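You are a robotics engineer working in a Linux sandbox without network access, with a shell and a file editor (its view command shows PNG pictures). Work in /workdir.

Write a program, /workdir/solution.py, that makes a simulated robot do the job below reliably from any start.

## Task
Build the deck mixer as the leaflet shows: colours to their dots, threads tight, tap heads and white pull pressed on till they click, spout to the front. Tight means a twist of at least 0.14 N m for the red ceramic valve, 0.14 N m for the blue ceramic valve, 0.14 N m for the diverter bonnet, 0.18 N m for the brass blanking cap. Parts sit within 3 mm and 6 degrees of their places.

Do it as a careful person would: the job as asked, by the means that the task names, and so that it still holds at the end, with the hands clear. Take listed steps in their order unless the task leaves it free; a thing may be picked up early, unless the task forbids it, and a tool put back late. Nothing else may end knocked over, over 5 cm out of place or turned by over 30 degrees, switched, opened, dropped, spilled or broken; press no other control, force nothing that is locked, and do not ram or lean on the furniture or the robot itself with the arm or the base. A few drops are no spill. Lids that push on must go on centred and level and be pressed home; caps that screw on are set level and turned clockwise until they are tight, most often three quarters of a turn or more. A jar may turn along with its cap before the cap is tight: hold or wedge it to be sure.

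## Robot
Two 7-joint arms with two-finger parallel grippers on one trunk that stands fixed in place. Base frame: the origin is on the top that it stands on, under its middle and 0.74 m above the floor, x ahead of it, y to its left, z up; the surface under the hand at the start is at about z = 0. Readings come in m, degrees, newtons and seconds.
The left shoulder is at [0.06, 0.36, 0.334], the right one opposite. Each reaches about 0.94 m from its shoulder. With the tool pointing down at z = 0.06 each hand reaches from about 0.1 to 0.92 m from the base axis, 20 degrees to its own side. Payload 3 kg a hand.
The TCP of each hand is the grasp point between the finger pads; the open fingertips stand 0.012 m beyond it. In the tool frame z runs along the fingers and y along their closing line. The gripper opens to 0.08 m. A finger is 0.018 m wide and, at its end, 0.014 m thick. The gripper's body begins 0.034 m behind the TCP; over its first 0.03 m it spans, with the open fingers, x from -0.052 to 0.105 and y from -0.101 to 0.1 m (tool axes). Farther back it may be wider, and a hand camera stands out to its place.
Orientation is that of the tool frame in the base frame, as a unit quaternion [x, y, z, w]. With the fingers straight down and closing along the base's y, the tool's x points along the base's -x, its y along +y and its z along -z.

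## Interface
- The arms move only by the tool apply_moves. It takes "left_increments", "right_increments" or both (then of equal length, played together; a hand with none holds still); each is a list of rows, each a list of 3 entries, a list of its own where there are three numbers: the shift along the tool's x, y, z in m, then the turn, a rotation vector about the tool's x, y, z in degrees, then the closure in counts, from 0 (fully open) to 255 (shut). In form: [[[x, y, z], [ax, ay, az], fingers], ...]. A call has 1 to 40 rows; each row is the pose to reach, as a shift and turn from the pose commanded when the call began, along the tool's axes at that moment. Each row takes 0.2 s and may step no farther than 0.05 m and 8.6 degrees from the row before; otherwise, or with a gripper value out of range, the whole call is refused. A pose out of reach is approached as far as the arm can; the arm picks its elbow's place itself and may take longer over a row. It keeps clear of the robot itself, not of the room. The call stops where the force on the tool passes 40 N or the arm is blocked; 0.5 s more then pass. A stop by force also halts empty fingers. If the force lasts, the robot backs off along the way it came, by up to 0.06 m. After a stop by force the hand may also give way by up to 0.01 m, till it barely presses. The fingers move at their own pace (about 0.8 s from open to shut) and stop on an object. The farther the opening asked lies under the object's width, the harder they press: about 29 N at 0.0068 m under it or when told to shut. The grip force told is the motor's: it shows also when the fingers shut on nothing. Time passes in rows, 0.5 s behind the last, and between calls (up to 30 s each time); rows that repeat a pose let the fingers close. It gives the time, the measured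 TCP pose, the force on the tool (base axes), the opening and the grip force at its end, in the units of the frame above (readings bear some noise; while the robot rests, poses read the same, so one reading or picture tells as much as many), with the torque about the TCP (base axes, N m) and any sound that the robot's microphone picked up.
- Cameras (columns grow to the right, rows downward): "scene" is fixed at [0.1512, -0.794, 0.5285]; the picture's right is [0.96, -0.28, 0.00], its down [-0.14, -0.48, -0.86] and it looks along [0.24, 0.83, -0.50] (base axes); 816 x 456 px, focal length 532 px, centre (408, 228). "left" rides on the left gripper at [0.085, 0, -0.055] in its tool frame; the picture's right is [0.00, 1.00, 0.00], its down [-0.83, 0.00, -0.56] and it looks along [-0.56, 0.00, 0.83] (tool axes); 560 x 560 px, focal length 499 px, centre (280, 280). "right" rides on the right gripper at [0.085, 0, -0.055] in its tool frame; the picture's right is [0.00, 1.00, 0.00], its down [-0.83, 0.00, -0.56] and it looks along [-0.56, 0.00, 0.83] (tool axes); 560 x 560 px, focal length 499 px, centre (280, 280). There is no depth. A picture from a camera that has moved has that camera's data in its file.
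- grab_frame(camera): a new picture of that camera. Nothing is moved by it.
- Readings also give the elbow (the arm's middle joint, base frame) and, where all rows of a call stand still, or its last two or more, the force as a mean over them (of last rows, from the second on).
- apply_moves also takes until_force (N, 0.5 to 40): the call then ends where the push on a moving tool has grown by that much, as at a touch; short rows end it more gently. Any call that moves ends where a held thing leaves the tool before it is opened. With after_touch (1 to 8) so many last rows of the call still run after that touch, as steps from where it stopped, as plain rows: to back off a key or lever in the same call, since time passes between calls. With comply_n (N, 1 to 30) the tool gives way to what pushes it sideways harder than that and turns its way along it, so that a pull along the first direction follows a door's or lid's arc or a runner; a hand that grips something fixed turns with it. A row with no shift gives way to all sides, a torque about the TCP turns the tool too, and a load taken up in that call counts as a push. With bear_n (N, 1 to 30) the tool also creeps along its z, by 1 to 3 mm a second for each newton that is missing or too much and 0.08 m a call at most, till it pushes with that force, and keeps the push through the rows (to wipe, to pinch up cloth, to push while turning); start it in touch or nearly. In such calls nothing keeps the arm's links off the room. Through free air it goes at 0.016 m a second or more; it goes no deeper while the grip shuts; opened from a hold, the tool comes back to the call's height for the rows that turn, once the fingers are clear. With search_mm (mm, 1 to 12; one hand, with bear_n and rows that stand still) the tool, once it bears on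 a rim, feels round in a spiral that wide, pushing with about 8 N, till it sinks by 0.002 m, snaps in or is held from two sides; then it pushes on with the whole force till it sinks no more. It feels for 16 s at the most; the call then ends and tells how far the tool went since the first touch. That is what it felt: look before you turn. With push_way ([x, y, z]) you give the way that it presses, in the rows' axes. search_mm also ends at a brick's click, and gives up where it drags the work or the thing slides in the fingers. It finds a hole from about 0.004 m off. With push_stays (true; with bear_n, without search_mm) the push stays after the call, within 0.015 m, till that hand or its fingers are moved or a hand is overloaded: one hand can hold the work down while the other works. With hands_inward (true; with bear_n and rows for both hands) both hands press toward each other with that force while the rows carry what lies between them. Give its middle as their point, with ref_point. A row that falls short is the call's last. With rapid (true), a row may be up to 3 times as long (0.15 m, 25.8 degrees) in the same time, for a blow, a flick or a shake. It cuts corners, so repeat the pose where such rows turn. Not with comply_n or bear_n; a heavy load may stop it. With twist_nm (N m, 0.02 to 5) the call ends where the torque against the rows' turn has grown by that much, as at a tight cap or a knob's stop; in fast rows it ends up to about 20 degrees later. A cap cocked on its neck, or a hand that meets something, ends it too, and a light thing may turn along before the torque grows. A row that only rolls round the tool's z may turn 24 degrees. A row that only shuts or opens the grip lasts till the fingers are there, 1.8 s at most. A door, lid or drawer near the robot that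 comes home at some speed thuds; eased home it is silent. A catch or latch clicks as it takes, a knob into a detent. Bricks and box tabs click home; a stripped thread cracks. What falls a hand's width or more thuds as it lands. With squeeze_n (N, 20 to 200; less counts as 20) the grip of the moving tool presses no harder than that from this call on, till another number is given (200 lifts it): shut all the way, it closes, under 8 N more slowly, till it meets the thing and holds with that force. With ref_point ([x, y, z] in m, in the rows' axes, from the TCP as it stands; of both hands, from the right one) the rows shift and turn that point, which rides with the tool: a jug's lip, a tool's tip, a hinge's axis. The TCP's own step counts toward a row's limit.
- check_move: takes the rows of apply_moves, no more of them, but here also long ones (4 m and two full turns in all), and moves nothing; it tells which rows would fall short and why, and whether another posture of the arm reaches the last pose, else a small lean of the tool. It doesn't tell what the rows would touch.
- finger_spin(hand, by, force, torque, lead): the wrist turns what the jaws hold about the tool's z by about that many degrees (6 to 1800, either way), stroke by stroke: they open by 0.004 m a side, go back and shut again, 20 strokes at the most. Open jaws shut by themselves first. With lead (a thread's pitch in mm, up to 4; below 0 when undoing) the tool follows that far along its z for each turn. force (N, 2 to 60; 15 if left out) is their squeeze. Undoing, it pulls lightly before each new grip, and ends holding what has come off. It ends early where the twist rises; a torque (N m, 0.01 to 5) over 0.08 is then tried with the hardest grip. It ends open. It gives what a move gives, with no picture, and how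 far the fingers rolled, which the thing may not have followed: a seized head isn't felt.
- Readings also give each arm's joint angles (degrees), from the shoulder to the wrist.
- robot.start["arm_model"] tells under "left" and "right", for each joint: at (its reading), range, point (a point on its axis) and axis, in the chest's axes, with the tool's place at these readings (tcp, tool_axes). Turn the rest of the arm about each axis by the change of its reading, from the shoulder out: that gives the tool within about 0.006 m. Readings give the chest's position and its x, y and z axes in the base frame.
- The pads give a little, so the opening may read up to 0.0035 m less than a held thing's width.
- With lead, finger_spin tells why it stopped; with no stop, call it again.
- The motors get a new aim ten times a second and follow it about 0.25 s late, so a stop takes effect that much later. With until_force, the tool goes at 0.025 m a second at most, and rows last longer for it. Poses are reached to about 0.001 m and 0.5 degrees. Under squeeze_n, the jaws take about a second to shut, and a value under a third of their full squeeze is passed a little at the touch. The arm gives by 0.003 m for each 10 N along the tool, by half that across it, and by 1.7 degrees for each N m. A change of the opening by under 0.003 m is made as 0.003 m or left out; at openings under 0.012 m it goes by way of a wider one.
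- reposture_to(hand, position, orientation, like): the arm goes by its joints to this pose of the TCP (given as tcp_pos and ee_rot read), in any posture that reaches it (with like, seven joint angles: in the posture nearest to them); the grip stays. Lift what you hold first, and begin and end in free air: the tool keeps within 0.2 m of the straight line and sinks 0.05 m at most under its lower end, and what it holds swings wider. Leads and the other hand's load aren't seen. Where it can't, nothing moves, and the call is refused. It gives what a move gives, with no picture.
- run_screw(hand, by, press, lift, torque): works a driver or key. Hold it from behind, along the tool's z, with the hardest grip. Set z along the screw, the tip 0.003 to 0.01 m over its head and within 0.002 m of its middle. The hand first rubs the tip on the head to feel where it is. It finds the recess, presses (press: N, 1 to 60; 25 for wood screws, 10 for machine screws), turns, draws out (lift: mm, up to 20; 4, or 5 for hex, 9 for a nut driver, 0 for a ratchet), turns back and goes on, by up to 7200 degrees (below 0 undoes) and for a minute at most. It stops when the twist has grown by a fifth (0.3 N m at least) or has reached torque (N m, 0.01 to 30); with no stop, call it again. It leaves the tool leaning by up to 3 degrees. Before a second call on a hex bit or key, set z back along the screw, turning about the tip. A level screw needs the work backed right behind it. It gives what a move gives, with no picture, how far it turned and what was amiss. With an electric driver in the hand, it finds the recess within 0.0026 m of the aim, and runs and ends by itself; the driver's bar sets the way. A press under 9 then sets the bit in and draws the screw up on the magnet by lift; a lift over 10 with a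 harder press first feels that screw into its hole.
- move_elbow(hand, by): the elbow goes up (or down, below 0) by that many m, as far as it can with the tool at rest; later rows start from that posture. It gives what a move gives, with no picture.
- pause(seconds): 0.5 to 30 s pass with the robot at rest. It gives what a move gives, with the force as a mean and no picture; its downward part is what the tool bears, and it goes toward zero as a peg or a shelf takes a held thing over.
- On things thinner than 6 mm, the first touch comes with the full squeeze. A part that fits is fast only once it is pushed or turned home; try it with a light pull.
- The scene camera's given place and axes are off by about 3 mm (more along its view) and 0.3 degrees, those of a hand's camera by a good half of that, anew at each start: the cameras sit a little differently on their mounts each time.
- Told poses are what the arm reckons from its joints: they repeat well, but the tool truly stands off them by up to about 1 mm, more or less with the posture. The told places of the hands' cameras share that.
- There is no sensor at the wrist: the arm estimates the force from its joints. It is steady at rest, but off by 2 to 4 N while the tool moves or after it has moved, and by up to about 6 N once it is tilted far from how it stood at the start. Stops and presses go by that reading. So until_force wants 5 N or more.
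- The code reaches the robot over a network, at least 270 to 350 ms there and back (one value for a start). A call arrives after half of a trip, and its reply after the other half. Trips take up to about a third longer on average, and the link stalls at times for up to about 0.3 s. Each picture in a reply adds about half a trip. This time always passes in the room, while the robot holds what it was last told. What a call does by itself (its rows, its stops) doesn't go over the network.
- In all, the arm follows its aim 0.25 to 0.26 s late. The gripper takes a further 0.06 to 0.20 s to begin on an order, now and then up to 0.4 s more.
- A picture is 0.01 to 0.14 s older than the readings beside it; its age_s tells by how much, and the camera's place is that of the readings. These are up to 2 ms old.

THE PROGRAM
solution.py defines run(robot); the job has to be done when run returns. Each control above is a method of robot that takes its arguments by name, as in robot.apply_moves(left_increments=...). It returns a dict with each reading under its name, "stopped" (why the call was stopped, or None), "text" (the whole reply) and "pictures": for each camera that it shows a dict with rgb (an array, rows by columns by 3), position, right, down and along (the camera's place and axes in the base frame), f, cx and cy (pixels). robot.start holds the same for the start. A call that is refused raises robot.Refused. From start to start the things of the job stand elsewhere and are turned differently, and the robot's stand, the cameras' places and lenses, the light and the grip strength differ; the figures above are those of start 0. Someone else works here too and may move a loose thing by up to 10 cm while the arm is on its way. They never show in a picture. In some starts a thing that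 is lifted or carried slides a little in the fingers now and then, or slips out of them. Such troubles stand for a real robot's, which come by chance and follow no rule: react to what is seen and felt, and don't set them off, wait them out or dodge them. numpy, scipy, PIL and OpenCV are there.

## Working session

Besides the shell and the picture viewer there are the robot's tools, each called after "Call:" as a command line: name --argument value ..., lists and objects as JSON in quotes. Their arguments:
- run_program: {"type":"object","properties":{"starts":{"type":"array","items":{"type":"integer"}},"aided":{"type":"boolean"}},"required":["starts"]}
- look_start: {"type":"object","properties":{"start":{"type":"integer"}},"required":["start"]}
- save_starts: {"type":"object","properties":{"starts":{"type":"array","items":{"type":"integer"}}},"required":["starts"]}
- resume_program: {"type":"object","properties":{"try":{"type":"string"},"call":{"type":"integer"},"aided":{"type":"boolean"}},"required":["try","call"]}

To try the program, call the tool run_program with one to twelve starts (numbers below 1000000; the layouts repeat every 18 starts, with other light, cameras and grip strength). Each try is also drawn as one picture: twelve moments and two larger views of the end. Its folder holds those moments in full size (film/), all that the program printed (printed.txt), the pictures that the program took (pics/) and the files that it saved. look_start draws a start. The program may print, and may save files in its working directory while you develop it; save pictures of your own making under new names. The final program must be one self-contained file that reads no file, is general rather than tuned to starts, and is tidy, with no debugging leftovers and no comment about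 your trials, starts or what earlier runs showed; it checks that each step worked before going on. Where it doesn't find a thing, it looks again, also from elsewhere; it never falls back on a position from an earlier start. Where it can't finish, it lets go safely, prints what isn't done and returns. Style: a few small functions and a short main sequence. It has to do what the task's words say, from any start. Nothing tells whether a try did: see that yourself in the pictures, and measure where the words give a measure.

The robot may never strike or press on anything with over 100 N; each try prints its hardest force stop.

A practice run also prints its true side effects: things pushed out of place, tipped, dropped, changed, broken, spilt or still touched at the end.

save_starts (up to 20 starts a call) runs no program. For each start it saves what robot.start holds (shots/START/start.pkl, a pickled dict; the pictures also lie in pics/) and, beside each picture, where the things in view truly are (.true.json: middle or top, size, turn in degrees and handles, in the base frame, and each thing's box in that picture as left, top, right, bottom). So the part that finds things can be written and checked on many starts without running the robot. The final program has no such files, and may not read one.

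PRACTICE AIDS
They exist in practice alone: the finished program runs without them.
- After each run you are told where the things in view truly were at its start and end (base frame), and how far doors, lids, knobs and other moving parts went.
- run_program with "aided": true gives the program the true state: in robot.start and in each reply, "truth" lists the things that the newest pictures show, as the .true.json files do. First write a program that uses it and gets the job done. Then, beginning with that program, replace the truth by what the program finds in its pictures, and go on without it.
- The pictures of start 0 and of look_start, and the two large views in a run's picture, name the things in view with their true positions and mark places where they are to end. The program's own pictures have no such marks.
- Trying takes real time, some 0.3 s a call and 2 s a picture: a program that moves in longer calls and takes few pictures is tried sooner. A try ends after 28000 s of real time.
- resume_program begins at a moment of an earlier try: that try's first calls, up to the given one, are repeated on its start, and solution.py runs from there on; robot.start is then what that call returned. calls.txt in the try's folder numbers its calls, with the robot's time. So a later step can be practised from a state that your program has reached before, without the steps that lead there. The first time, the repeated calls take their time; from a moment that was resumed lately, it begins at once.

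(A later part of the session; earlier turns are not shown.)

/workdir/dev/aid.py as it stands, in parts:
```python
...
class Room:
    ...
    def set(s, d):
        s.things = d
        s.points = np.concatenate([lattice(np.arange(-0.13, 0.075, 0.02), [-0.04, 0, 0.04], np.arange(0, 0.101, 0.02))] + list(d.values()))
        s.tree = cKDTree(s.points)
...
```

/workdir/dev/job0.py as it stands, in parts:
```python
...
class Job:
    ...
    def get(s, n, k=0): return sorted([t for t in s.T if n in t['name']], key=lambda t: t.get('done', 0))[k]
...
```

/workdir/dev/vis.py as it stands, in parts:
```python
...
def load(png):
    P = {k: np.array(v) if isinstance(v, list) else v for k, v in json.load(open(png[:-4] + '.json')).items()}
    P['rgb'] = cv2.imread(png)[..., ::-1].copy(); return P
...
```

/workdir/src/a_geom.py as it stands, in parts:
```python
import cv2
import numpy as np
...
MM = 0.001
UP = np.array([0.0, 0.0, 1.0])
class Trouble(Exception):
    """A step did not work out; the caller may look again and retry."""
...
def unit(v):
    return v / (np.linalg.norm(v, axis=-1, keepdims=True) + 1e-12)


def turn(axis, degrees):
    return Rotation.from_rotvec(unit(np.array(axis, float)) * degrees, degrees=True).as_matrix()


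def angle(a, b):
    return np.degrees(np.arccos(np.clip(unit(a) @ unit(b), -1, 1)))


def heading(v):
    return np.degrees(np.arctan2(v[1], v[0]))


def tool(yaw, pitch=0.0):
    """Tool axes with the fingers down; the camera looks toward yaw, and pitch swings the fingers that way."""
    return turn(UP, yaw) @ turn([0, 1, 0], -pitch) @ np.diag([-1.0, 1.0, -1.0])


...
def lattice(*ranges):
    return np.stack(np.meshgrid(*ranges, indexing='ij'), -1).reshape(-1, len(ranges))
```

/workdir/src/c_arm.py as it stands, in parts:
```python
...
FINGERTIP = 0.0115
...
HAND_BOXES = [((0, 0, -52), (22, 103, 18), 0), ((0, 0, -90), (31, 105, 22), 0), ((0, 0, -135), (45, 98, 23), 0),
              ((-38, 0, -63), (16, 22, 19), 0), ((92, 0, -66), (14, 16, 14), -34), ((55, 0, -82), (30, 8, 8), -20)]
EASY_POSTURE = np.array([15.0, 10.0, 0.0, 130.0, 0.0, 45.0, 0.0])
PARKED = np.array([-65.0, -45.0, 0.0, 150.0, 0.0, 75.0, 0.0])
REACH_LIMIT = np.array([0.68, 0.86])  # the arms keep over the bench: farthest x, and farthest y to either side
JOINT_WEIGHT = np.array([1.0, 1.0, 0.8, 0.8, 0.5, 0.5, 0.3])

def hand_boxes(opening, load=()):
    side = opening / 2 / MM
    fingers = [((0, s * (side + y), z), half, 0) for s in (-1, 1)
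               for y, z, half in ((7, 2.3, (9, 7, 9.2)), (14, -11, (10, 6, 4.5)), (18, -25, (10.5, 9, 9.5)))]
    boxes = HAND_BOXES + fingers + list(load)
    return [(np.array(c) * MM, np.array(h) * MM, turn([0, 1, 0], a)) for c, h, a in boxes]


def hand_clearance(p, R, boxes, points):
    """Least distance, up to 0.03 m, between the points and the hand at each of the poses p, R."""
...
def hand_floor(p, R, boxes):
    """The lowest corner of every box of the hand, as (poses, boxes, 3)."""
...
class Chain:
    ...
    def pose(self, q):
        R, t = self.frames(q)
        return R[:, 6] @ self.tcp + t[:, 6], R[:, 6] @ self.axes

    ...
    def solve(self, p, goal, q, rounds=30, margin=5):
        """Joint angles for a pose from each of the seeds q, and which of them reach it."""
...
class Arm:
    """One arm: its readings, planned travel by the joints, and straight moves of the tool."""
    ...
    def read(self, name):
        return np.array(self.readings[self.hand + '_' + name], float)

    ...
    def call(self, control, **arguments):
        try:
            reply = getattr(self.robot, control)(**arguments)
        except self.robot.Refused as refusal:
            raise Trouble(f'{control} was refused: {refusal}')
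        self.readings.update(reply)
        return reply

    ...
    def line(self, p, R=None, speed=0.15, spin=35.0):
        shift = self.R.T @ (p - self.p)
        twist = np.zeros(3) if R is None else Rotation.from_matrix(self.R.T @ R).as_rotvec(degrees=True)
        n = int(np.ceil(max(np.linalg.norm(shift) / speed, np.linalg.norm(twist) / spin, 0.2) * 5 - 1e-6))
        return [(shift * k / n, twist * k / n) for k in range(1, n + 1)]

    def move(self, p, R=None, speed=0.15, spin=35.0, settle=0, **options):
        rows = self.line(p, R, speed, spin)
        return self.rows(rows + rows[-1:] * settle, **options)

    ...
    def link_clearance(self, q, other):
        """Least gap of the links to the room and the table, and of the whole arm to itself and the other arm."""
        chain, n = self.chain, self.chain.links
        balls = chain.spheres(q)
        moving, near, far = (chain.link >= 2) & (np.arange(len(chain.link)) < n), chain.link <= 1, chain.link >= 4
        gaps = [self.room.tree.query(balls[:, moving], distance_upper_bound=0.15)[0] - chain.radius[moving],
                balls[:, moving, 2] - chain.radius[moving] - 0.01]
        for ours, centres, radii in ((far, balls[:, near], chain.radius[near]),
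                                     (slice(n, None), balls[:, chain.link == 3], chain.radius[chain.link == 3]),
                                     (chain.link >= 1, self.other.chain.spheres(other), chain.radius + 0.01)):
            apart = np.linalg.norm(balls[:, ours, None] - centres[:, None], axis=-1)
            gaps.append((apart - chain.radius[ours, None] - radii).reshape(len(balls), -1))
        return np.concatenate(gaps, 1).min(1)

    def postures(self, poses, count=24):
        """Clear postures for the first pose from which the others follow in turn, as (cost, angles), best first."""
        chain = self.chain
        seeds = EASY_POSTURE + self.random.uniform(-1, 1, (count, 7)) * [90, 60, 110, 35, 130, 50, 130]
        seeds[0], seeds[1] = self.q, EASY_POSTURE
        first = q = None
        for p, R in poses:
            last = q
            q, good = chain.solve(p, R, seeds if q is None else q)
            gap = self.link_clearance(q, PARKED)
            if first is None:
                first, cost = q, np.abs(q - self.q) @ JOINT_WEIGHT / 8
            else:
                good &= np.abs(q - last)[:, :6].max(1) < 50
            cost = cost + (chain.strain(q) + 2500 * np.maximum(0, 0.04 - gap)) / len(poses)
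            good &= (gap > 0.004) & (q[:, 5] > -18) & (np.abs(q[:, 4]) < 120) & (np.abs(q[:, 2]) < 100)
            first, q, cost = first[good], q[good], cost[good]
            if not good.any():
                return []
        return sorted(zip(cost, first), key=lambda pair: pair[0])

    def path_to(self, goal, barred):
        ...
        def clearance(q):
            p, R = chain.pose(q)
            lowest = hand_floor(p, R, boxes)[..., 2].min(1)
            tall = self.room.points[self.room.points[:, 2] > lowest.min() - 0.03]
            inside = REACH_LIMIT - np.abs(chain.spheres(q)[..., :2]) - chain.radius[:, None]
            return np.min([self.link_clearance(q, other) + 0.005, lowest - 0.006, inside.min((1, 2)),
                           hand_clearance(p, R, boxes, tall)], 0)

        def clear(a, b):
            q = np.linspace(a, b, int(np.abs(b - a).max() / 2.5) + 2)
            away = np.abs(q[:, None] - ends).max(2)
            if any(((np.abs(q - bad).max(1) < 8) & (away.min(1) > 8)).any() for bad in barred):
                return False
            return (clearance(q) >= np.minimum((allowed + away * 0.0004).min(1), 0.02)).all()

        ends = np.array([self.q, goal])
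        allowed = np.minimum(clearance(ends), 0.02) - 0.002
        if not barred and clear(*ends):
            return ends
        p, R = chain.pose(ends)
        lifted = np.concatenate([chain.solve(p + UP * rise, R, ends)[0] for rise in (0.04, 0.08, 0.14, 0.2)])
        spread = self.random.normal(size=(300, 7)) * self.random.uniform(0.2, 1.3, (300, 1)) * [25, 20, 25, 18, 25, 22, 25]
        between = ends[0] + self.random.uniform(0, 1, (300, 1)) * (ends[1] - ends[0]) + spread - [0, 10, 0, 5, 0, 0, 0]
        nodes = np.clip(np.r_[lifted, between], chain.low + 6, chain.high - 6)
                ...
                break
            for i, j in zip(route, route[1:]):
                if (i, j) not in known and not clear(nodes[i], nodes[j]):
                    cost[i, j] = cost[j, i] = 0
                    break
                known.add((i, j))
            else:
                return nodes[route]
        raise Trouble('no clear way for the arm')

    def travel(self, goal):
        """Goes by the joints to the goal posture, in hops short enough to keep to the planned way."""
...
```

```bash
cd /workdir && cat > src/b_parts.py <<'E'


# ------------------------------------------------------------------ the parts

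class Kind:
    """A sort of part. Its outline runs from the foot up as (radius, height, material up to that corner), in mm."""

    def __init__(self, name, outline, grip, side_grip, count=1):
        self.name, self.outline, self.count = name, outline, count
        self.grip, self.side_grip = grip * MM, side_grip * MM  # TCP heights for taking it standing, and lying
        self.corners = np.array([corner[:2] for corner in outline], float) * MM
        self.radius, self.height = self.corners.max(0)
        self.width = 2 * np.interp(self.grip - 0.009, self.corners[:, 1], self.corners[:, 0])
        self.points = np.concatenate([ring(r, z, int(r / 0.0007) + 1) for a, b in zip(self.corners, self.corners[1:])
                                      for r, z in np.linspace(a, b, int(np.linalg.norm(b - a) / 0.005) + 2)])


def valve(colour):
    return Kind(f'{colour} ceramic valve', [(0, 0, ''), (11, 0, 'brass'), (11, 6, 'brass'), (14.5, 6, 'brass'), (14.5, 20, 'brass'), (9, 20, 'brass'),
                 (9, 32, colour), (4, 32, colour), (4, 45, 'brass'), (0, 45, 'brass')], 35, 21)


def tap_head(colour):
    return Kind(f'{colour} tap head', [(0, 0, ''), (20, 0, 'chrome'), (20, 23, 'mirror'), (18, 26, 'chrome'), (15, 26, 'chrome'), (0, 26, colour)], 22, 16)


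SEAL = Kind('black seat seal', [(5, 0, ''), (11, 0, 'black'), (11, 10, 'black'), (5, 10, 'black')], 17, 8, 2)
RED_VALVE, BLUE_VALVE, RED_HEAD, BLUE_HEAD = valve('red'), valve('blue'), tap_head('red'), tap_head('blue')
PISTON = Kind('diverter piston', [(0, 0, ''), (8, 0, 'brass'), (8, 3.5, 'brass'), (8, 6.5, 'black'), (8, 12, 'brass'), (4.25, 12, 'brass'),
                                  (4.25, 35, 'brass'), (2.75, 35, 'brass'), (2.75, 43, 'brass'), (0, 43, 'brass')], 34, 28)
CHECK = Kind('green check valve', [(0, 0, ''), (7.2, 0, 'green'), (7.2, 10.5, 'green'), (7.2, 13.5, 'black'), (7.2, 24, 'green'), (0, 24, 'green')], 28, 17)
BONNET = Kind('diverter bonnet', [(14, 0, ''), (18, 0, 'chrome'), (18, 16, 'mirror'), (4.5, 16, 'chrome')], 17, 12)
CAP = Kind('brass blanking cap', [(13.5, 0, ''), (17, 0, 'brass'), (17, 21, 'brass'), (0, 21, 'brass')], 20, 14)
SHROUD = Kind('chrome shroud', [(20, 0, ''), (23, 0, 'chrome'), (23, 33, 'mirror'), (19, 37, 'chrome'), (10, 37, 'chrome')], 33, 22, 2)
PULL = Kind('white diverter pull', [(3, 0, ''), (11, 0, 'white'), (11, 14, 'white'), (7.5, 18, 'white'), (0, 18, 'white')], 15.5, 12)
SPOUT = Kind('swivel spout', [(0, 0, ''), (11, 0, 'brass'), (11, 24, 'brass'), (17, 24, 'chrome'), (17, 29, 'chrome'), (10.5, 30, 'chrome'),
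                              (10.5, 72, 'mirror')], 91, 0)
# The spout's tube goes on from its riser in an arch toward its -x.
ARCH = np.array([(-35 + 35 * np.cos(a), 0, 72 + 35 * np.sin(a)) for a in np.linspace(0, np.pi / 2, 10)]
                + [(x, 0, 107) for x in range(-42, -84, -7)]
                + [(-83 - 15 * np.sin(a), 0, 92 + 15 * np.cos(a)) for a in np.linspace(0, np.pi / 2, 5)]
                + [(-98, 0, z) for z in (86, 80, 74)]) * MM
TUBE_RADIUS = 0.0105
SPOUT.points = np.concatenate([SPOUT.points] + [ARCH + TUBE_RADIUS * d for d in unit(lattice(*[(-1, 0, 1)] * 3))])
KINDS = [SEAL, RED_VALVE, BLUE_VALVE, PISTON, CHECK, BONNET, CAP, SHROUD, RED_HEAD, BLUE_HEAD, PULL, SPOUT]

# The mixer body, in mm about its central boss, with x to the rear and y toward the red dot.
DECK = 36
HOT, COLD, MIDDLE, DIVERTER, OUTLET = (0, 100), (0, -100), (0, 0), (42, 36), (42, -36)
BOSSES = [(HOT, 19, 52), (COLD, 19, 52), (MIDDLE, 18, 61), (DIVERTER, 14, 54), (OUTLET, 13, 54)]
MAT_HALF, MAT_TOP = np.array([0.14, 0.35]), 0.006


class Part:
    """One part, and where it is: its foot and its axes."""

    def __init__(self, kind, foot, axes):
        self.kind, self.foot, self.axes = kind, np.array(foot, float), axes

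    @property
    def axis(self):
        return self.axes[:, 2]

    @property
    def tilt(self):
        return angle(self.axis, UP)

    @property
    def middle(self):
        return self.foot + self.axis * self.kind.height / 2

    @property
    def points(self):
        return self.foot + self.kind.points @ self.axes.T

    def seen_from(self, p, R):
        return Part(self.kind, R.T @ (self.foot - p), R.T @ self.axes)

    def carried_by(self, p, R):
        return Part(self.kind, p + R @ self.foot, R @ self.axes)


class Bench:
    """What is known of the things on the bench, and a cloud of points that the arms keep away from."""

    def __init__(self):
        self.loose, self.fitted = [], []  # fitted parts are kept in the body's frame
        self.body = self.mat = self.leaflet = self.holder = None  # each a place and axes
        self.update()

    def on_body(self, site, height=0.0):
        return self.body[0] + self.body[1] @ np.r_[site, height] * MM

    def mat_depth(self, points):
        """How far inside the mat's edge the points lie."""
        return (MAT_HALF - np.abs((points - self.mat[0]) @ self.mat[1])[..., :2]).min(-1)

    def ground(self, points):
        return MAT_TOP * (self.mat_depth(points) > 0)

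    def update(self, without=None):
        clouds = [lattice(np.arange(-0.13, 0.08, 0.02), [-0.04, 0, 0.04], np.arange(0, 0.11, 0.02))]  # the clamp
        clouds += [part.points for part in self.loose if part is not without]
        if self.leaflet:
            rise, across = lattice(np.linspace(0, 1, 25), np.linspace(-0.21, 0.21, 35)).T
            clouds.append(self.leaflet[0] + np.c_[0.134 * rise, across, 0.265 * rise] @ self.leaflet[1].T)
        else:
            clouds.append(lattice(np.arange(0.46, 0.7, 0.03), np.arange(-0.5, 0.5, 0.03), [0.1, 0.265]))
        if self.body:
            deck = lattice(np.arange(-32, 69, 5), np.arange(-135, 136, 5), [20, DECK])
            own = [deck[(deck[:, 0] < 34) | (np.abs(deck[:, 1]) <= 60)] * MM] + [part.points for part in self.fitted]
            own += [ring(r * MM, z * MM, 28) + np.r_[site, 0] * MM for site, r, top in BOSSES for z in (top - 7, top)]
            clouds.append(self.body[0] + np.concatenate(own) @ self.body[1].T)
        if self.holder is not None:
            clouds += [self.holder + ring(0.018, z, 24) for z in (0.01, 0.024)]
        self.points = np.concatenate(clouds)
        self.tree = cKDTree(self.points)
E
python3 - <<'E'
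s=open('/workdir/src/a_geom.py').read()
if 'def ring' not in s:
    s+='''

def ring(radius, height, count):
    a = np.linspace(0, 2 * np.pi, count, endpoint=False)
    return np.c_[radius * np.cos(a), radius * np.sin(a), np.full(count, height)]
'''
open('/workdir/src/a_geom.py','w').write(s)
s=open('/workdir/src/c_arm.py').read()
s=s.replace("""        gaps = [self.room.tree.query(balls[:, moving], distance_upper_bound=0.15)[0] - chain.radius[moving],
                balls[:, moving, 2] - chain.radius[moving] - 0.01]""","""        gaps = [self.room.tree.query(balls[:, moving], distance_upper_bound=0.15)[0] - chain.radius[moving],
                balls[:, moving, 2] - chain.radius[moving] - 0.01]""")
s=s.replace("gaps.append((apart - chain.radius[ours, None] - radii).reshape(len(balls), -1))","gaps.append((apart - chain.radius[ours, None] - radii - SELF_MARGIN).reshape(len(balls), -1))")
s=s.replace("JOINT_WEIGHT =","SELF_MARGIN = 0.025\nJOINT_WEIGHT =")
s=s.replace("good &= (gap > 0.004)","good &= (gap > 0.012)")
s=s.replace("2500 * np.maximum(0, 0.04 - gap)","2500 * np.maximum(0, 0.035 - gap)")
s=s.replace("self.link_clearance(q, other) + 0.005,","self.link_clearance(q, other) + 0.01,")
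old=s[s.index("        ends = np.array([self.q, goal])"):s.index("        raise Trouble('no clear way")]
new='''        def route_through(nodes):
            nodes = np.r_[ends, nodes[clearance(nodes) > 0.0199]]
            cost, known = np.linalg.norm((nodes[:, None] - nodes) * JOINT_WEIGHT, axis=2) + 15, set()
            for _ in range(500):
                before, route = dijkstra(cost, indices=1, return_predecessors=True)[1], [0]
                while route[-1] > 1 or len(route) == 1:
                    route.append(before[route[-1]])
                if route[-1] != 1:
                    break
                for i, j in zip(route, route[1:]):
                    if (i, j) not in known and not clear(nodes[i], nodes[j]):
                        cost[i, j] = cost[j, i] = 0
                        break
                    known.add((i, j))
                else:
                    return nodes[route]

        ends = np.array([self.q, goal])
        allowed = np.minimum(clearance(ends), 0.02) - 0.002
        p, R = chain.pose(ends)
        lifted = np.concatenate([chain.solve(p + UP * rise, R, ends)[0] for rise in (0.04, 0.08, 0.14, 0.2)])
        turned = np.c_[np.tile(OVERHEAD, (6, 1)), np.repeat(ends[:, 6], 3)]
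        turned[:, 0] = np.tile([ends[0, 0], ends[:, 0].mean(), ends[1, 0]], 2)
        spread = self.random.normal(size=(200, 7)) * self.random.uniform(0.2, 1.3, (200, 1)) * [25, 20, 25, 18, 25, 22, 25]
        between = ends[0] + self.random.uniform(0, 1, (200, 1)) * (ends[1] - ends[0]) + spread - [0, 10, 0, 5, 0, 0, 0]
        for nodes in (np.r_[lifted, turned], np.r_[lifted, turned, np.clip(between, chain.low + 6, chain.high - 6)]):
            path = route_through(nodes)
            if path is not None:
                return path
'''
s=s.replace(old,new)
s=s.replace("PARKED =","OVERHEAD = np.array([0.0, -25.0, 0.0, 140.0, 0.0, 65.0])\nPARKED =")
open('/workdir/src/c_arm.py','w').write(s)
E
cat > src/f_plan.py <<'E'


# ------------------------------------------------------------------ choosing grasps

HOVER = 0.06  # the hand looks from this far back along its fingers before it closes in
REGRASP = 200  # what it costs to have to put a part down and take it anew
Plan = namedtuple('Plan', 'cost arm posture p R')


def cheapest(bench, options, opening, back=HOVER, load=(), sweep=0):
    """The best of the options (cost, arm, p, R) that the arm can close in on, and roll in by sweep; or None."""
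    best, boxes, gaps = None, hand_boxes(opening, load), {}
    for cost, arm, p, R in sorted(options, key=lambda option: option[0]):
        if best and cost + 10 > best.cost:
            break
        way = [(p - R[:, 2] * back * k, R) for k in (1, 0.5, 0.25, 0.1, 0)]
        way += [(p, R @ turn(UP, roll)) for roll in np.arange(10, sweep + 1, 10)]
        key = (p.tobytes(), R.tobytes())
        if key not in gaps:
            gaps[key] = hand_clearance(*zip(*way), boxes, bench.points[np.linalg.norm(bench.points - p, axis=1) < 0.3]).min()
        cost += 6000 * max(0, 0.01 - gaps[key])
        if gaps[key] > 0.0015 and not (best and cost + 10 > best.cost):
            for strain, posture in arm.postures(way[:1] + way[4::5])[:1]:
                if not best or cost + strain < best.cost:
                    best = Plan(cost + strain, arm, posture, p, R)
    return best


def headroom(bench, p, R, opening):
    """How far the fingers, and the rest of the hand, are above the ground."""
    corners = hand_floor(p, R, hand_boxes(opening))[0]
    height = corners[:, 2] - MAT_TOP * (bench.mat_depth(corners) > -0.012)
    return height[len(HAND_BOXES):].min(), height[:len(HAND_BOXES)].min()


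def opening_for(part):
    return 2 * part.kind.radius + 0.014 if part.kind is not SPOUT else 0.045


def stands_flat(bench, part):
    return part.tilt < 5 and abs(bench.mat_depth(part.foot)) > part.kind.corners[1, 0] + 0.001


def grasp_poses(bench, part):
    """Ways to take the part as (cost, p, R); those without cost hold it ready to be fitted."""
    kind = part.kind
    if kind is SPOUT:
        yield 0, part.foot + part.axes @ [-0.005, 0, kind.grip], part.axes @ tool(180)
        return
    lying = part.tilt > 50
    yaws = heading(part.axis) + np.array([0, 180]) if lying else range(-180, 180, 15)
    for yaw in yaws:
        for pitch in range(-48, 49, 6) if lying else (0, -15, 15, -24, 24, -33, 33, -42):
            R = tool(yaw, pitch)
            if lying:
                p, cost = part.foot + part.axis * kind.side_grip, REGRASP + min(150, 5 * max(0, angle(R[:, 2], -part.axis) - 38))
            elif pitch == 0 and stands_flat(bench, part):
                p, cost = part.foot + UP * kind.grip, 0
            else:
                p, cost = part.foot + part.axis * (kind.grip - FINGERTIP) + UP * FINGERTIP, REGRASP + abs(pitch)
            fingers, rest = headroom(bench, p, R, opening_for(part))
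            rise = max(0, 0.0015 - fingers)
            if rest + rise > 0.004:
                yield cost + 3000 * rise * (not lying), p + UP * rise, R


def plan_grasp(bench, part, fitting_costs):
    """The best grasp of the part; an arm that cannot fit it will have to put it down for the other one."""
    bench.update(without=part)
    options = [(cost or fitting, arm, p, R) for cost, p, R in grasp_poses(bench, part)
               for arm, fitting in fitting_costs.items()]
    plan = cheapest(bench, options, opening_for(part))
    bench.update()
    return plan
E
sed -i 's/^import cv2/from collections import namedtuple\n\nimport cv2/' src/a_geom.py
cat > dev/truth.py <<'E'

import pickle, time
def kind_of(name): return next((k for k in KINDS if k.name == name), None)
def part_from(t, head=None):
    k = kind_of(t['name']); c = np.array(t['centre'])
    if k is SPOUT:
        A = turn(UP, t['yaw'] + 90) @ turn([0, 1, 0], -t['tilt'])
        return Part(k, c + A @ [0.046, 0, -0.0645], A)
    h = t['yaw'] - 90 if head is None else head
    A = turn(UP, h) @ turn([0, 1, 0], t['tilt'] if t['tilt'] > 40 else 0)
    foot = c - A[:, 2] * k.height / 2
    if t['tilt'] == 0: foot[2] = t['foot_top_z'][0]
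    return Part(k, foot, A)
def body_from(t):
    A = turn(UP, t['yaw'] + 90); return np.array(t['centre']) * [1, 1, 0] - A @ [0.0175, 0, 0], A
def bench_from(T):
    b = Bench(); seen = set()
    for t in T:
        key = (t['name'], tuple(t.get('centre', ())))
        if key in seen or 'yaw' not in t: continue
        seen.add(key); A = turn(UP, t['yaw'] + 90); c = np.array(t['centre']) * [1, 1, 0]
        if 'body' in t['name']: b.body = body_from(t); b.mat = b.mat or (c + A @ [0.029, 0, 0], A)
        elif 'leaflet' in t['name']: b.leaflet = (c - A @ [0.0965, 0, 0], A)
        elif kind_of(t['name']):
            b.loose.append(part_from(t))
            if 'spout' in t['name']: b.holder = b.loose[-1].foot
    b.update(); return b
def make_arms(robot, bench):
    readings = dict(robot.start)
    L, R = (Arm(robot, h, readings, bench) for h in ('left', 'right'))
    L.other, R.other = R, L
    return L, R
LOG = []
def grab(arm, tag, **more):
    rep = arm.call('grab_frame', camera=arm.hand)
    P = dict(rep['pictures'][arm.hand]); rgb = P.pop('rgb')
    LOG.append(dict(tag=tag, P=P, png=cv2.imencode('.png', rgb)[1], hand=arm.hand, p=arm.p, R=arm.R, opening=arm.opening, q={a.hand: a.q for a in (arm, arm.other)}, truth=rep.get('truth'), **more))
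    return rep
def dump(robot): pickle.dump(dict(model=robot.start.get('arm_model'), chest=robot.start['chest position'], log=LOG), open('log.pkl', 'wb'))
E
cat > dev/o4.py <<'E'
for f in ('src/a_geom.py','src/b_parts.py','src/c_arm.py','src/f_plan.py','dev/truth.py'): exec(open(f).read())
np.set_printoptions(precision=3, suppress=True, linewidth=200)
import sys
for k in range(int(sys.argv[1]),int(sys.argv[2])):
    class Rb: pass
    rb=Rb(); rb.start=pickle.load(open(f'shots/{k}/start.pkl','rb'))
    b=bench_from(pickle.load(open(f'dev/t{k}.pkl','rb'))); L,R=make_arms(rb,b)
    for part in b.loose:
        t0=time.process_time(); pl=plan_grasp(b,part,{L:1,R:1})
        if pl is None: print(k,part.kind.name,part.foot,'NONE'); continue
        if pl.cost>70: print(k,part.kind.name,part.foot,'tilt %.0f'%part.tilt,'cost %.0f'%pl.cost,pl.arm.hand,pl.posture.round(0),'lean %.0f'%angle(pl.R[:,2],-UP),'%.1fs'%(time.process_time()-t0))
E
(python3 dev/o4.py 0 9 > /tmp/o1 2>&1 &  python3 dev/o4.py 9 18 > /tmp/o2 2>&1; wait); cat /tmp/o1 /tmp/o2
```

```text
0 red ceramic valve [ 0.249 -0.286  0.006] tilt 0 cost 295 right [ 31.   3.  11. 162. -26.  56.  -9.] lean 42 4.1s
0 blue ceramic valve [0.194 0.277 0.019] NONE
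0 blue tap head [ 0.248 -0.356  0.006] NONE
0 diverter bonnet [0.484 0.224 0.006] tilt 0 cost 209 left [ 17.  13.   1. 148.  -1.  20.   3.] lean 0 0.5s
1 black seat seal [ 0.263 -0.267  0.006] tilt 0 cost 253 left [ 43.  42.  28. 104.  -5.  36. -82.] lean 15 2.6s
1 red ceramic valve [ 0.264 -0.332  0.006] tilt 0 cost 316 left [ 25.  77.  70.  78. -58.  68. -71.] lean 15 4.0s
1 blue ceramic valve [0.115 0.163 0.013] tilt 90 cost 409 right [ 43.  29.  37. 143.   7.  -5. -52.] lean 24 0.8s
1 blue tap head [ 0.264 -0.402  0.006] NONE
2 blue ceramic valve [0.199 0.161 0.021] tilt 113 cost 375 left [ 43.  12.  -1. 155.  22.  55.   7.] lean 42 1.0s
2 diverter bonnet [0.319 0.266 0.004] tilt 0 cost 243 right [ 44.  45.  27.  96. -26.  46.   8.] lean 0 3.4s
3 chrome shroud [ 0.095 -0.056  0.   ] tilt 0 cost 242 left [ 63.  15.  20. 140.  -5.  41.  12.] lean 15 0.6s
3 black seat seal [ 0.19  -0.576  0.   ] tilt 0 cost 250 right [-52.   9.  -3. 154.  -6.  49.  -4.] lean 33 4.4s
3 chrome shroud [ 0.502 -0.509  0.004] tilt 0 cost 214 right [-21.  13.   2. 144.  -1.  23. -48.] lean 0 0.4s
3 swivel spout [ 0.44  -0.5    0.006] tilt 3 cost 76 right [  12.   -9.  -35.  159.   -9.   26. -195.] lean 3 0.0s
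3 red ceramic valve [ 0.314 -0.557  0.013] tilt 90 cost 246 right [-52.  28.  -1. 128.  19.  71.  10.] lean 48 0.1s
3 blue ceramic valve [0.263 0.115 0.019] tilt 90 cost 427 right [ 74.  26.  -4. 122. -10.  48. -24.] lean 18 0.4s
3 blue tap head [ 0.255 -0.515  0.006] tilt 0 cost 271 right [-42.  11. -14. 153.  29.  57.   8.] lean 42 3.6s
4 black seat seal [ 0.205 -0.23   0.006] tilt 0 cost 269 left [ 46.  34.  27. 118.   1.  29. -82.] lean 15 3.9s
4 swivel spout [ 0.39  -0.35   0.006] tilt 3 cost 94 left [ 37.  70.  61.  59. -60.  77. -93.] lean 3 0.0s
4 red ceramic valve [ 0.317 -0.483  0.013] tilt 90 cost 396 right [-47.  12.  -3. 159.  63.  52.  10.] lean 48 0.6s
4 blue ceramic valve [0.165 0.288 0.019] NONE
4 blue tap head [ 0.205 -0.365  0.006] NONE
4 diverter bonnet [0.447 0.226 0.004] tilt 0 cost 210 left [ 18.   9.   1. 154.  -1.  17. -10.] lean 0 0.3s
5 red ceramic valve [ 0.273 -0.397  0.013] NONE
5 blue tap head [ 0.255 -0.315  0.006] tilt 0 cost 304 left [ 31.  55.  46.  96. -35.  40. -48.] lean 15 3.2s
6 black seat seal [0.123 0.235 0.   ] NONE
6 chrome shroud [0.201 0.267 0.006] tilt 0 cost 296 left [ 25.   3.   7. 161.   1.  57.   1.] lean 42 6.0s
6 red ceramic valve [ 0.205 -0.195  0.006] tilt 0 cost 72 left [ 76.  25.  -1. 122.   1.  33. -15.] lean 0 0.6s
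6 red tap head [0.28  0.34  0.006] tilt 0 cost 257 left [  1.   4.   3. 160.   2.  50.   2.] lean 33 5.5s
6 blue tap head [ 0.205 -0.265  0.006] NONE
6 white diverter pull [0.365 0.36  0.006] tilt 0 cost 74 right [ 51.  67.  30.  55. -31.  64.  18.] lean 0 0.9s
7 chrome shroud [0.185 0.196 0.003] tilt 0 cost 240 right [ 57.  23.  18. 134.   5.  11. -36.] lean 15 4.1s
7 green check valve [0.482 0.042 0.006] tilt 0 cost 212 right [ 42.  27.   2. 120.  -2.  33.  30.] lean 0 0.3s
7 red ceramic valve [ 0.32  -0.424  0.013] NONE
7 blue ceramic valve [0.262 0.205 0.019] tilt 90 cost 405 right [ 60.  30.   9. 127.  -2.   6. -12.] lean 18 0.5s
7 blue tap head [ 0.255 -0.365  0.006] NONE
7 diverter bonnet [0.468 0.227 0.006] tilt 0 cost 210 left [ 17.  11.   1. 151.  -1.  18.   4.] lean 0 0.5s
8 black seat seal [ 0.255 -0.28   0.006] tilt 0 cost 263 left [ 32.  52.  43.  96. -25.  47. -84.] lean 15 2.8s
8 green check valve [ 0.478 -0.314  0.006] tilt 0 cost 209 right [  5.   8.   1. 152.  -0.  20.  -8.] lean 0 0.3s
8 red ceramic valve [ 0.255 -0.345  0.006] tilt 0 cost 337 left [ 34.  78.  65.  62. -42.  75. -96.] lean 24 3.8s
8 blue tap head [ 0.255 -0.415  0.006] NONE
8 diverter bonnet [0.322 0.251 0.006] tilt 0 cost 236 right [ 52.  41.  16. 100. -16.  42.  16.] lean 0 1.9s
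9 black seat seal [ 0.208 -0.594  0.   ] tilt 0 cost 127 right [ 53.  45. -84. 169.  85.  45.  -6.] lean 0 0.9s
9 swivel spout [ 0.44  -0.5    0.006] tilt 3 cost 76 right [   2.   -8.  -25.  159.   -5.   26. -198.] lean 3 0.0s
9 red ceramic valve [ 0.312 -0.549  0.02 ] tilt 111 cost 428 right [   2.    4.  -39.  165.   27.   17. -148.] lean 6 0.3s
9 blue tap head [ 0.255 -0.515  0.006] tilt 0 cost 286 right [-48.  10.  -8. 153.  28.  57.   9.] lean 42 3.5s
9 diverter bonnet [0.5   0.053 0.003] tilt 0 cost 211 left [ 34.  23.   1. 130.  -1.  27.  36.] lean 0 0.4s
10 black seat seal [ 0.227 -0.489  0.   ] tilt 0 cost 259 right [-36.  12.   1. 153.  -4.  56.  -1.] lean 42 4.8s
10 red ceramic valve [ 0.255 -0.345  0.006] tilt 0 cost 337 left [ 33.  80.  67.  62. -45.  76. -95.] lean 24 4.2s
10 blue tap head [ 0.255 -0.415  0.006] NONE
11 black seat seal [ 0.255 -0.33   0.006] tilt 0 cost 306 left [ 29.  65.  55.  86. -44.  52. -60.] lean 15 4.1s
11 chrome shroud [ 0.33  -0.345  0.006] tilt 0 cost 212 left [-150.  -94.  -89.   66.  -94.   90.    6.] lean 0 0.5s
11 red ceramic valve [ 0.32  -0.546  0.013] tilt 90 cost 375 right [-48.  13.   1. 149.  31.  50.  16.] lean 36 0.4s
11 blue ceramic valve [0.234 0.156 0.019] tilt 90 cost 351 right [50. 50. 19. 84. -0. 81. 25.] lean 36 0.2s
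11 blue tap head [ 0.255 -0.465  0.006] tilt 0 cost 289 right [-50.   6.  -1. 161.  32.  53.  10.] lean 42 3.5s
11 diverter bonnet [0.481 0.122 0.006] tilt 0 cost 213 left [ 26.  17.   3. 140.  -2.  23.  31.] lean 0 0.4s
12 black seat seal [0.164 0.127 0.006] tilt 0 cost 225 right [ 72.  19.   5. 137.  -4.  24. -84.] lean 0 0.4s
12 black seat seal [ 0.205 -0.23   0.006] tilt 0 cost 274 left [ 49.  33.  24. 118.   4.  29. -85.] lean 15 3.0s
12 diverter piston [ 0.431 -0.173  0.006] tilt 0 cost 212 right [ 27.   6.  -0. 153.  -0.  20.  12.] lean 0 0.3s
12 swivel spout [ 0.39  -0.35   0.006] tilt 3 cost 98 left [ 41.  64.  47.  60. -47.  72. -96.] lean 3 0.0s
12 red ceramic valve [ 0.205 -0.295  0.006] NONE
12 blue ceramic valve [0.214 0.284 0.019] NONE
12 blue tap head [ 0.205 -0.365  0.006] NONE
12 diverter bonnet [0.283 0.372 0.   ] tilt 0 cost 252 left [ -5.  14.   3. 151.  -2.  58.   0.] lean 42 5.2s
13 black seat seal [ 0.174 -0.58   0.   ] tilt 0 cost 256 right [-50.   9. -12. 154.   1.  50.  -3.] lean 33 4.9s
13 swivel spout [ 0.44  -0.5    0.006] tilt 3 cost 77 right [   8.   -9.  -31.  159.   -8.   26. -196.] lean 3 0.0s
13 red ceramic valve [ 0.303 -0.588  0.013] tilt 90 cost 394 right [-56.   1.  -2. 167. 103.  32.  19.] lean 36 0.6s
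13 blue tap head [ 0.255 -0.515  0.006] tilt 0 cost 288 right [-53.   1.  -2. 164.  37.  44.  16.] lean 33 3.5s
13 diverter bonnet [0.476 0.163 0.004] tilt 0 cost 212 left [ 26.  15.  -0. 145.   0.  21.  40.] lean 0 0.6s
14 black seat seal [0.26  0.27  0.006] tilt 0 cost 266 right [ 40.  43.  30. 104.  -9.  37. -79.] lean 15 2.0s
14 chrome shroud [0.19  0.274 0.003] NONE
14 black seat seal [ 0.247 -0.293  0.   ] tilt 0 cost 296 right [  6.   8.  -6. 161.  26.  52.   6.] lean 42 4.4s
14 chrome shroud [ 0.509 -0.232  0.   ] tilt 0 cost 213 right [ 16.  13.   0. 144.  -0.  23.   1.] lean 0 0.5s
14 red tap head [0.33  0.39  0.006] tilt 0 cost 242 left [ -5.   9.   0. 150.  -3.  53.  -2.] lean 33 4.7s
14 blue ceramic valve [0.251 0.398 0.019] tilt 90 cost 270 left [-28.  12. -13. 157.  32.  59.   5.] lean 48 0.1s
15 black seat seal [ 0.243 -0.289  0.006] tilt 0 cost 292 left [ 27.  56.  50.  99. -37.  44. -61.] lean 15 3.3s
15 red ceramic valve [ 0.243 -0.354  0.006] tilt 0 cost 439 left [-147.  -93.  -93.   58.  -67.   86.  -90.] lean 24 3.9s
15 blue ceramic valve [0.221 0.23  0.019] NONE
15 blue tap head [ 0.244 -0.424  0.006] NONE
15 diverter bonnet [0.477 0.223 0.004] tilt 0 cost 212 left [ 20.  12.  -1. 149.   1.  19.  33.] lean 0 0.8s
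15 brass blanking cap [ 0.463 -0.203  0.006] tilt 0 cost 213 right [ 19.  11.   2. 150.  -1.  19.   7.] lean 0 0.3s
16 black seat seal [ 0.187 -0.579  0.   ] tilt 0 cost 252 right [-61.  10.   1. 153.  -0.  50.   0.] lean 33 4.1s
16 swivel spout [ 0.44  -0.5    0.006] tilt 3 cost 76 right [   9.   -9.  -32.  159.   -8.   26. -196.] lean 3 0.0s
16 red ceramic valve [ 0.255 -0.445  0.006] tilt 0 cost 354 right [ 92.  46. -89. 166.  52.  60. -53.] lean 24 3.7s
16 blue tap head [ 0.255 -0.515  0.006] tilt 0 cost 272 right [-49.  10.  -7. 153.  28.  57.  10.] lean 42 3.0s
17 black seat seal [0.188 0.089 0.004] tilt 0 cost 219 right [ 74.  15.   0. 143.  -0.  21.  44.] lean 0 0.9s
17 black seat seal [ 0.249 -0.292  0.006] tilt 0 cost 279 left [ 30.  54.  46.  98. -31.  42. -65.] lean 15 3.1s
17 chrome shroud [ 0.494 -0.398  0.003] tilt 0 cost 211 right [ -3.   9.  -2. 150.   1.  21.  24.] lean 0 0.3s
17 diverter piston [0.521 0.007 0.007] tilt 68 cost 285 right [ 41.  26.   3. 127. -74.  26. -57.] lean 30 0.1s
17 green check valve [ 0.481 -0.303  0.007] tilt 90 cost 361 right [  5.  12.   3. 153.   1.   9.  -9.] lean 6 0.3s
17 red ceramic valve [ 0.251 -0.357  0.006] tilt 0 cost 421 right [104.  63. -90. 168.  71.  84. -29.] lean 24 3.7s
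17 blue ceramic valve [0.219 0.184 0.019] tilt 90 cost 373 left [ 28.  11.  10. 155.  14.  55.   8.] lean 42 0.8s
17 blue tap head [ 0.252 -0.427  0.006] NONE
17 diverter bonnet [0.327 0.344 0.   ] tilt 0 cost 107 right [ 35.  74.  60.  67. -62.  70.  33.] lean 0 0.8s
```

```bash
cd /workdir && cat > dev/o5.py <<'E'
for f in ('src/a_geom.py','src/b_parts.py','src/c_arm.py','src/f_plan.py','dev/truth.py'): exec(open(f).read())
np.set_printoptions(precision=3, suppress=True, linewidth=200)
import sys
SELF_MARGIN=0
cases=[(4,'blue tap'),(8,'blue tap'),(6,'blue tap'),(15,'blue tap'),(12,'red cer'),(15,'red cer'),(16,'red cer'),(6,'seal'),(14,'shroud'),(4,'blue cer'),(12,'blue cer'),(7,'red cer'),(5,'red cer'),(0,'blue cer')]
parks={'old':PARKED}
for q1 in (-40,0,40): parks['up%d'%q1]=np.array([q1,-30,0,60,0,60,0.])
rng=np.random.default_rng(0)
for k,n in cases[int(sys.argv[1])::2]:
    class Rb: pass
    rb=Rb(); rb.start=pickle.load(open(f'shots/{k}/start.pkl','rb'))
    b=bench_from(pickle.load(open(f'dev/t{k}.pkl','rb'))); L,R=make_arms(rb,b)
    if k==4 and n=='blue tap':
        for q in ([49,43,29,97,-26,47,-76],[49,44,27,98,-26,45,-46]): print('ref',L.link_clearance(np.array([q],float),PARKED))
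    part=min([p for p in b.loose if n in p.kind.name],key=lambda p:np.hypot(p.foot[0]-.06,abs(p.foot[1])-.36))
    order=[SEAL,RED_VALVE,BLUE_VALVE,PISTON,CHECK,BONNET,CAP,SHROUD,RED_HEAD,BLUE_HEAD,PULL,SPOUT]
    b.loose=[p for p in b.loose if order.index(p.kind)>=order.index(part.kind)]
    b.update(without=part); res=[]
    for cost,p,Rt in grasp_poses(b,part):
        pitch=angle(Rt[:,2],-UP)
        if part.tilt<50 and round(pitch) in (24,): continue
        if hand_clearance(p,Rt,hand_boxes(opening_for(part)),b.points)[0]<0.003: continue
        for a in (L,R):
            seeds=EASY_POSTURE+rng.uniform(-1,1,(30,7))*[90,60,110,35,170,50,130]
            q,ok=a.chain.solve(p,Rt,seeds); q=q[ok]
            if not len(q): continue
            q2,ok=a.chain.solve(p-Rt[:,2]*.05,Rt,q); q,q2=q[ok],q2[ok]
            if not len(q): continue
            for pn,pk in parks.items():
                g=np.minimum(a.link_clearance(q,pk),a.link_clearance(q2,pk)); i=g.argmax()
                res.append((g[i],a.hand,pn,round(heading(-Rt[:,0])),round(pitch),q[i].round(0),cost))
    print(k,n,part.foot,'tilt %.0f'%part.tilt)
    for h in ('left','right'):
        for pn in parks:
            for direct in (1,0):
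                r=[x for x in res if x[1]==h and x[2]==pn and (x[6]==0)==direct]
                if r:
                    x=max(r,key=lambda x:x[0])
                    if x[0]>0 and (pn in ('old','up0') or (h=='left')==(part.foot[1]<0)): print('    %.3f'%x[0],*x[1:6])
E
(python3 dev/o5.py 0 > /tmp/o1 2>&1 &  python3 dev/o5.py 1 > /tmp/o2 2>&1; wait); cat /tmp/o1 /tmp/o2
```

```text
ref [0.008]
ref [0.025]
4 blue tap [ 0.205 -0.365  0.006] tilt 0
    0.001 left up0 165 15 [  51.   73.   43.   62.  -32.   65. -108.]
    0.001 left up40 165 15 [  51.   73.   43.   62.  -32.   65. -108.]
    0.011 right old 165 15 [  -1.   24.  -13.  158. -158.  -15.  -20.]
    0.011 right up0 165 15 [  -1.   24.  -13.  158. -158.  -15.  -20.]
6 blue tap [ 0.205 -0.265  0.006] tilt 0
    0.026 left old -135 15 [-145.  -53. -140.  108.  -38.   27.  -41.]
    0.026 left up-40 -135 15 [-145.  -53. -140.  108.  -38.   27.  -41.]
    0.012 left up0 -120 0 [-158.  -76. -113.   99.  -79.   66.   -5.]
    0.026 left up0 -135 15 [-145.  -53. -140.  108.  -38.   27.  -41.]
    0.012 left up40 -120 0 [-158.  -76. -113.   99.  -79.   66.   -5.]
    0.026 left up40 -135 15 [-145.  -53. -140.  108.  -38.   27.  -41.]
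    0.021 right old -120 0 [   8.   14.    5.  168. -139.    2.  -89.]
    0.036 right old -135 15 [-108.  -31.  133.  158. -129.  -23.  -69.]
    0.021 right up0 -120 0 [   8.   14.    5.  168. -139.    2.  -89.]
    0.036 right up0 -135 15 [-108.  -31.  133.  158. -129.  -23.  -69.]
12 red cer [ 0.205 -0.295  0.006] tilt 0
    0.019 left old -165 15 [-147.  -62. -131.   95.  -40.   46.  -71.]
    0.019 left up-40 -165 15 [-147.  -62. -131.   95.  -40.   46.  -71.]
    0.004 left up0 -180 0 [ 45.  54.  37.  95. -42.  46. -79.]
    0.019 left up0 -165 15 [-147.  -62. -131.   95.  -40.   46.  -71.]
    0.004 left up40 -180 0 [ 69.  45.   9.  97. -10.  38. -96.]
    0.019 left up40 -165 15 [-147.  -62. -131.   95.  -40.   46.  -71.]
    0.023 right old -180 15 [-35.  36.  65. 165. 116. -28.  93.]
    0.023 right up0 -180 15 [-35.  36.  65. 165. 116. -28.  93.]
16 red cer [ 0.255 -0.445  0.006] tilt 0
    0.001 left old 75 33 [-140.  -86. -122.   64.  -64.   31. -192.]
    0.001 left up-40 75 33 [-140.  -86. -122.   64.  -64.   31. -192.]
    0.008 left up0 -75 15 [-133.  -94. -103.   49.  -91.   64.   23.]
    0.008 left up40 -75 15 [-133.  -94. -103.   49.  -91.   64.   23.]
    0.057 right old -180 0 [ -20.   15.  -11.  157. -159.   -8.  -52.]
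    0.017 right old -90 15 [-142.  -20.  125.  162. -147.   -3. -138.]
    0.057 right up0 -180 0 [ -20.   15.  -11.  157. -159.   -8.  -52.]
    0.017 right up0 -90 15 [-142.  -20.  125.  162. -147.   -3. -138.]
14 shroud [0.19  0.274 0.003] tilt 0
    0.034 left old -30 42 [-38. -92. 112. 160.  79. 111. -54.]
    0.034 left up0 -30 42 [-38. -92. 112. 160.  79. 111. -54.]
    0.024 right old -30 42 [ 44.  49.  31. 106.  38.  32.  61.]
    0.024 right up-40 -30 42 [ 42.  50.  32. 106.  36.  31.  63.]
    0.024 right up0 -30 42 [ 42.  50.  32. 106.  36.  31.  63.]
    0.024 right up40 -30 42 [ 42.  50.  32. 106.  36.  31.  63.]
12 blue cer [0.214 0.284 0.019] tilt 90
    0.016 left old -34 36 [110.  32. -58. 169.  51.  47. -39.]
    0.016 left up0 -34 36 [110.  32. -58. 169.  51.  47. -39.]
    0.006 right old -34 36 [ 26.  67.  50. 102. -22.  26. 106.]
    0.006 right up-40 -34 36 [ 26.  67.  50. 102. -22.  26. 106.]
    0.006 right up0 -34 36 [ 26.  67.  50. 102. -22.  26. 106.]
    0.006 right up40 -34 36 [ 26.  67.  50. 102. -22.  26. 106.]
5 red cer [ 0.273 -0.397  0.013] tilt 90
    0.014 left up0 159 0 [  45.   90.   71.   53.  -79.   75. -104.]
    0.016 left up40 159 0 [  45.   90.   71.   53.  -79.   75. -104.]
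    0.036 right old 159 0 [ -15.   19.   -2.  159. -159.   -2.  -18.]
    0.036 right up0 159 0 [ -15.   19.   -2.  159. -159.   -2.  -18.]
8 blue tap [ 0.255 -0.415  0.006] tilt 0
    0.009 left old -135 15 [ 43.  92.  72.  52. -70.  64. -45.]
    0.016 left up-40 -135 15 [ 43.  92.  72.  52. -70.  64. -45.]
    0.032 left up0 -150 15 [ 52.  82.  48.  46. -38.  61. -69.]
    0.032 left up40 -150 15 [ 52.  82.  48.  46. -38.  61. -69.]
    0.047 right old 135 0 [-11.  17.   7. 160. 149.  -4.  71.]
    0.042 right old -150 15 [-136.  -39.  119.  158. -118.  -26. -105.]
    0.047 right up0 135 0 [-11.  17.   7. 160. 149.  -4.  71.]
    0.042 right up0 -150 15 [-136.  -39.  119.  158. -118.  -26. -105.]
15 blue tap [ 0.244 -0.424  0.006] tilt 0
    0.005 left up-40 -135 15 [-135.  -94. -104.   49.  -73.   66.  -45.]
    0.021 left up0 -150 15 [ 51.  94.  74.  39. -66.  70. -65.]
    0.021 left up40 -150 15 [ 51.  94.  74.  39. -66.  70. -65.]
    0.041 right old 135 0 [ -24.   17.   -5.  160. -156.   -4.   -8.]
    0.031 right old -150 15 [-137.  -39.  118.  160. -115.  -25. -111.]
    0.041 right up0 135 0 [ -24.   17.   -5.  160. -156.   -4.   -8.]
    0.031 right up0 -150 15 [-137.  -39.  118.  160. -115.  -25. -111.]
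15 red cer [ 0.243 -0.354  0.006] tilt 0
    0.027 left old -165 15 [ 32.  86.  71.  71. -65.  67. -70.]
    0.030 left up-40 -165 15 [ 32.  86.  71.  71. -65.  67. -70.]
    0.015 left up0 -150 0 [ 33.  92.  81.  71. -89.  81. -46.]
    0.041 left up0 -165 15 [ 41.  70.  47.  73. -36.  55. -78.]
    0.025 left up40 -150 0 [ 36.  82.  67.  71. -74.  71. -47.]
    0.041 left up40 -165 15 [ 49.  63.  34.  74. -20.  51. -86.]
    0.009 right old -165 0 [   0.   13.   -9.  163. -156.   -5.  -47.]
    0.029 right old -45 15 [ 132.  -27. -134.  156.  150.  -19. -108.]
    0.009 right up0 -165 0 [   0.   13.   -9.  163. -156.   -5.  -47.]
    0.029 right up0 -45 15 [ 132.  -27. -134.  156.  150.  -19. -108.]
6 seal [0.123 0.235 0.   ] tilt 0
    0.014 left old -75 42 [ 37.  17.  24. 169. -24.  40.  12.]
    0.014 left up0 -75 42 [ 37.  17.  24. 169. -24.  40.  12.]
    0.004 right old -75 42 [ 70.  41.  15. 112. 141.  13.  14.]
    0.004 right up-40 -75 42 [ 70.  41.  15. 112. 141.  13.  14.]
    0.004 right up0 -75 42 [ 70.  41.  15. 112. 141.  13.  14.]
    0.004 right up40 -75 42 [ 70.  41.  15. 112. 141.  13.  14.]
4 blue cer [0.165 0.288 0.019] tilt 90
7 red cer [ 0.32  -0.424  0.013] tilt 90
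0 blue cer [0.194 0.277 0.019] tilt 90
    0.023 left old 26 48 [ 121.  -30. -132.  167.  -11.   40.   31.]
    0.023 left up0 26 48 [ 121.  -30. -132.  167.  -11.   40.   31.]
    0.012 right old 26 42 [-135.  -77. -136.   58.  -14.   86.   50.]
    0.012 right up-40 26 42 [-135.  -77. -136.   58.  -14.   86.   50.]
    0.012 right up0 26 42 [-135.  -77. -136.   58.  -14.   86.   50.]
    0.012 right up40 26 42 [-135.  -77. -136.   58.  -14.   86.   50.]
```

```bash
cd /workdir && cat > dev/e12.py <<'E'
def run(robot):
    np.set_printoptions(precision=3, suppress=True, linewidth=200)
    b = bench_from(robot.start['truth']); L, R = make_arms(robot, b)
    for a in (L, R):
        a.move(a.p * [1, 1, 0] + UP * 0.36); a.move(np.r_[min(a.p[0], 0.46), a.p[1:]])
    def ask(a, p, Rt):
        shift, twist = a.line(np.array(p), Rt)[-1]; t0 = time.time()
        txt = robot.check_move(**{a.hand + '_increments': [[shift.tolist(), twist.tolist(), 0]]})['text']
        return txt.replace('\n', ' / '), round(time.time() - t0, 1)
    R.travel(np.array([0, -30, 0, 60, 0, 60, 0.])); L.travel(np.array([60, 10, 0, 125, 0, 45, 0.]))
    for p in ((0.255, -0.415, 0.028), (0.205, -0.365, 0.028), (0.205, -0.295, 0.04)):
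        for yaw, pitch in ((0, 0), (180, 0), (-150, 15), (30, -30)):
            print('L', p, yaw, pitch, *ask(L, p, tool(yaw, pitch)))
    L.travel(np.array([0, -30, 0, 60, 0, 60, 0.])); R.travel(np.array([0, 0, 0, 145, 0, 35, 0.]))
    for p in ((0.255, -0.415, 0.028), (0.205, -0.365, 0.028), (0.205, -0.295, 0.04)):
        for yaw, pitch in ((0, 0), (180, 0), (-150, 15), (30, -30)):
            print('R', p, yaw, pitch, *ask(R, p, tool(yaw, pitch)))
E
cat src/a_geom.py src/b_parts.py src/c_arm.py src/f_plan.py dev/truth.py dev/e12.py > solution.py
```

```text
(no output)
```

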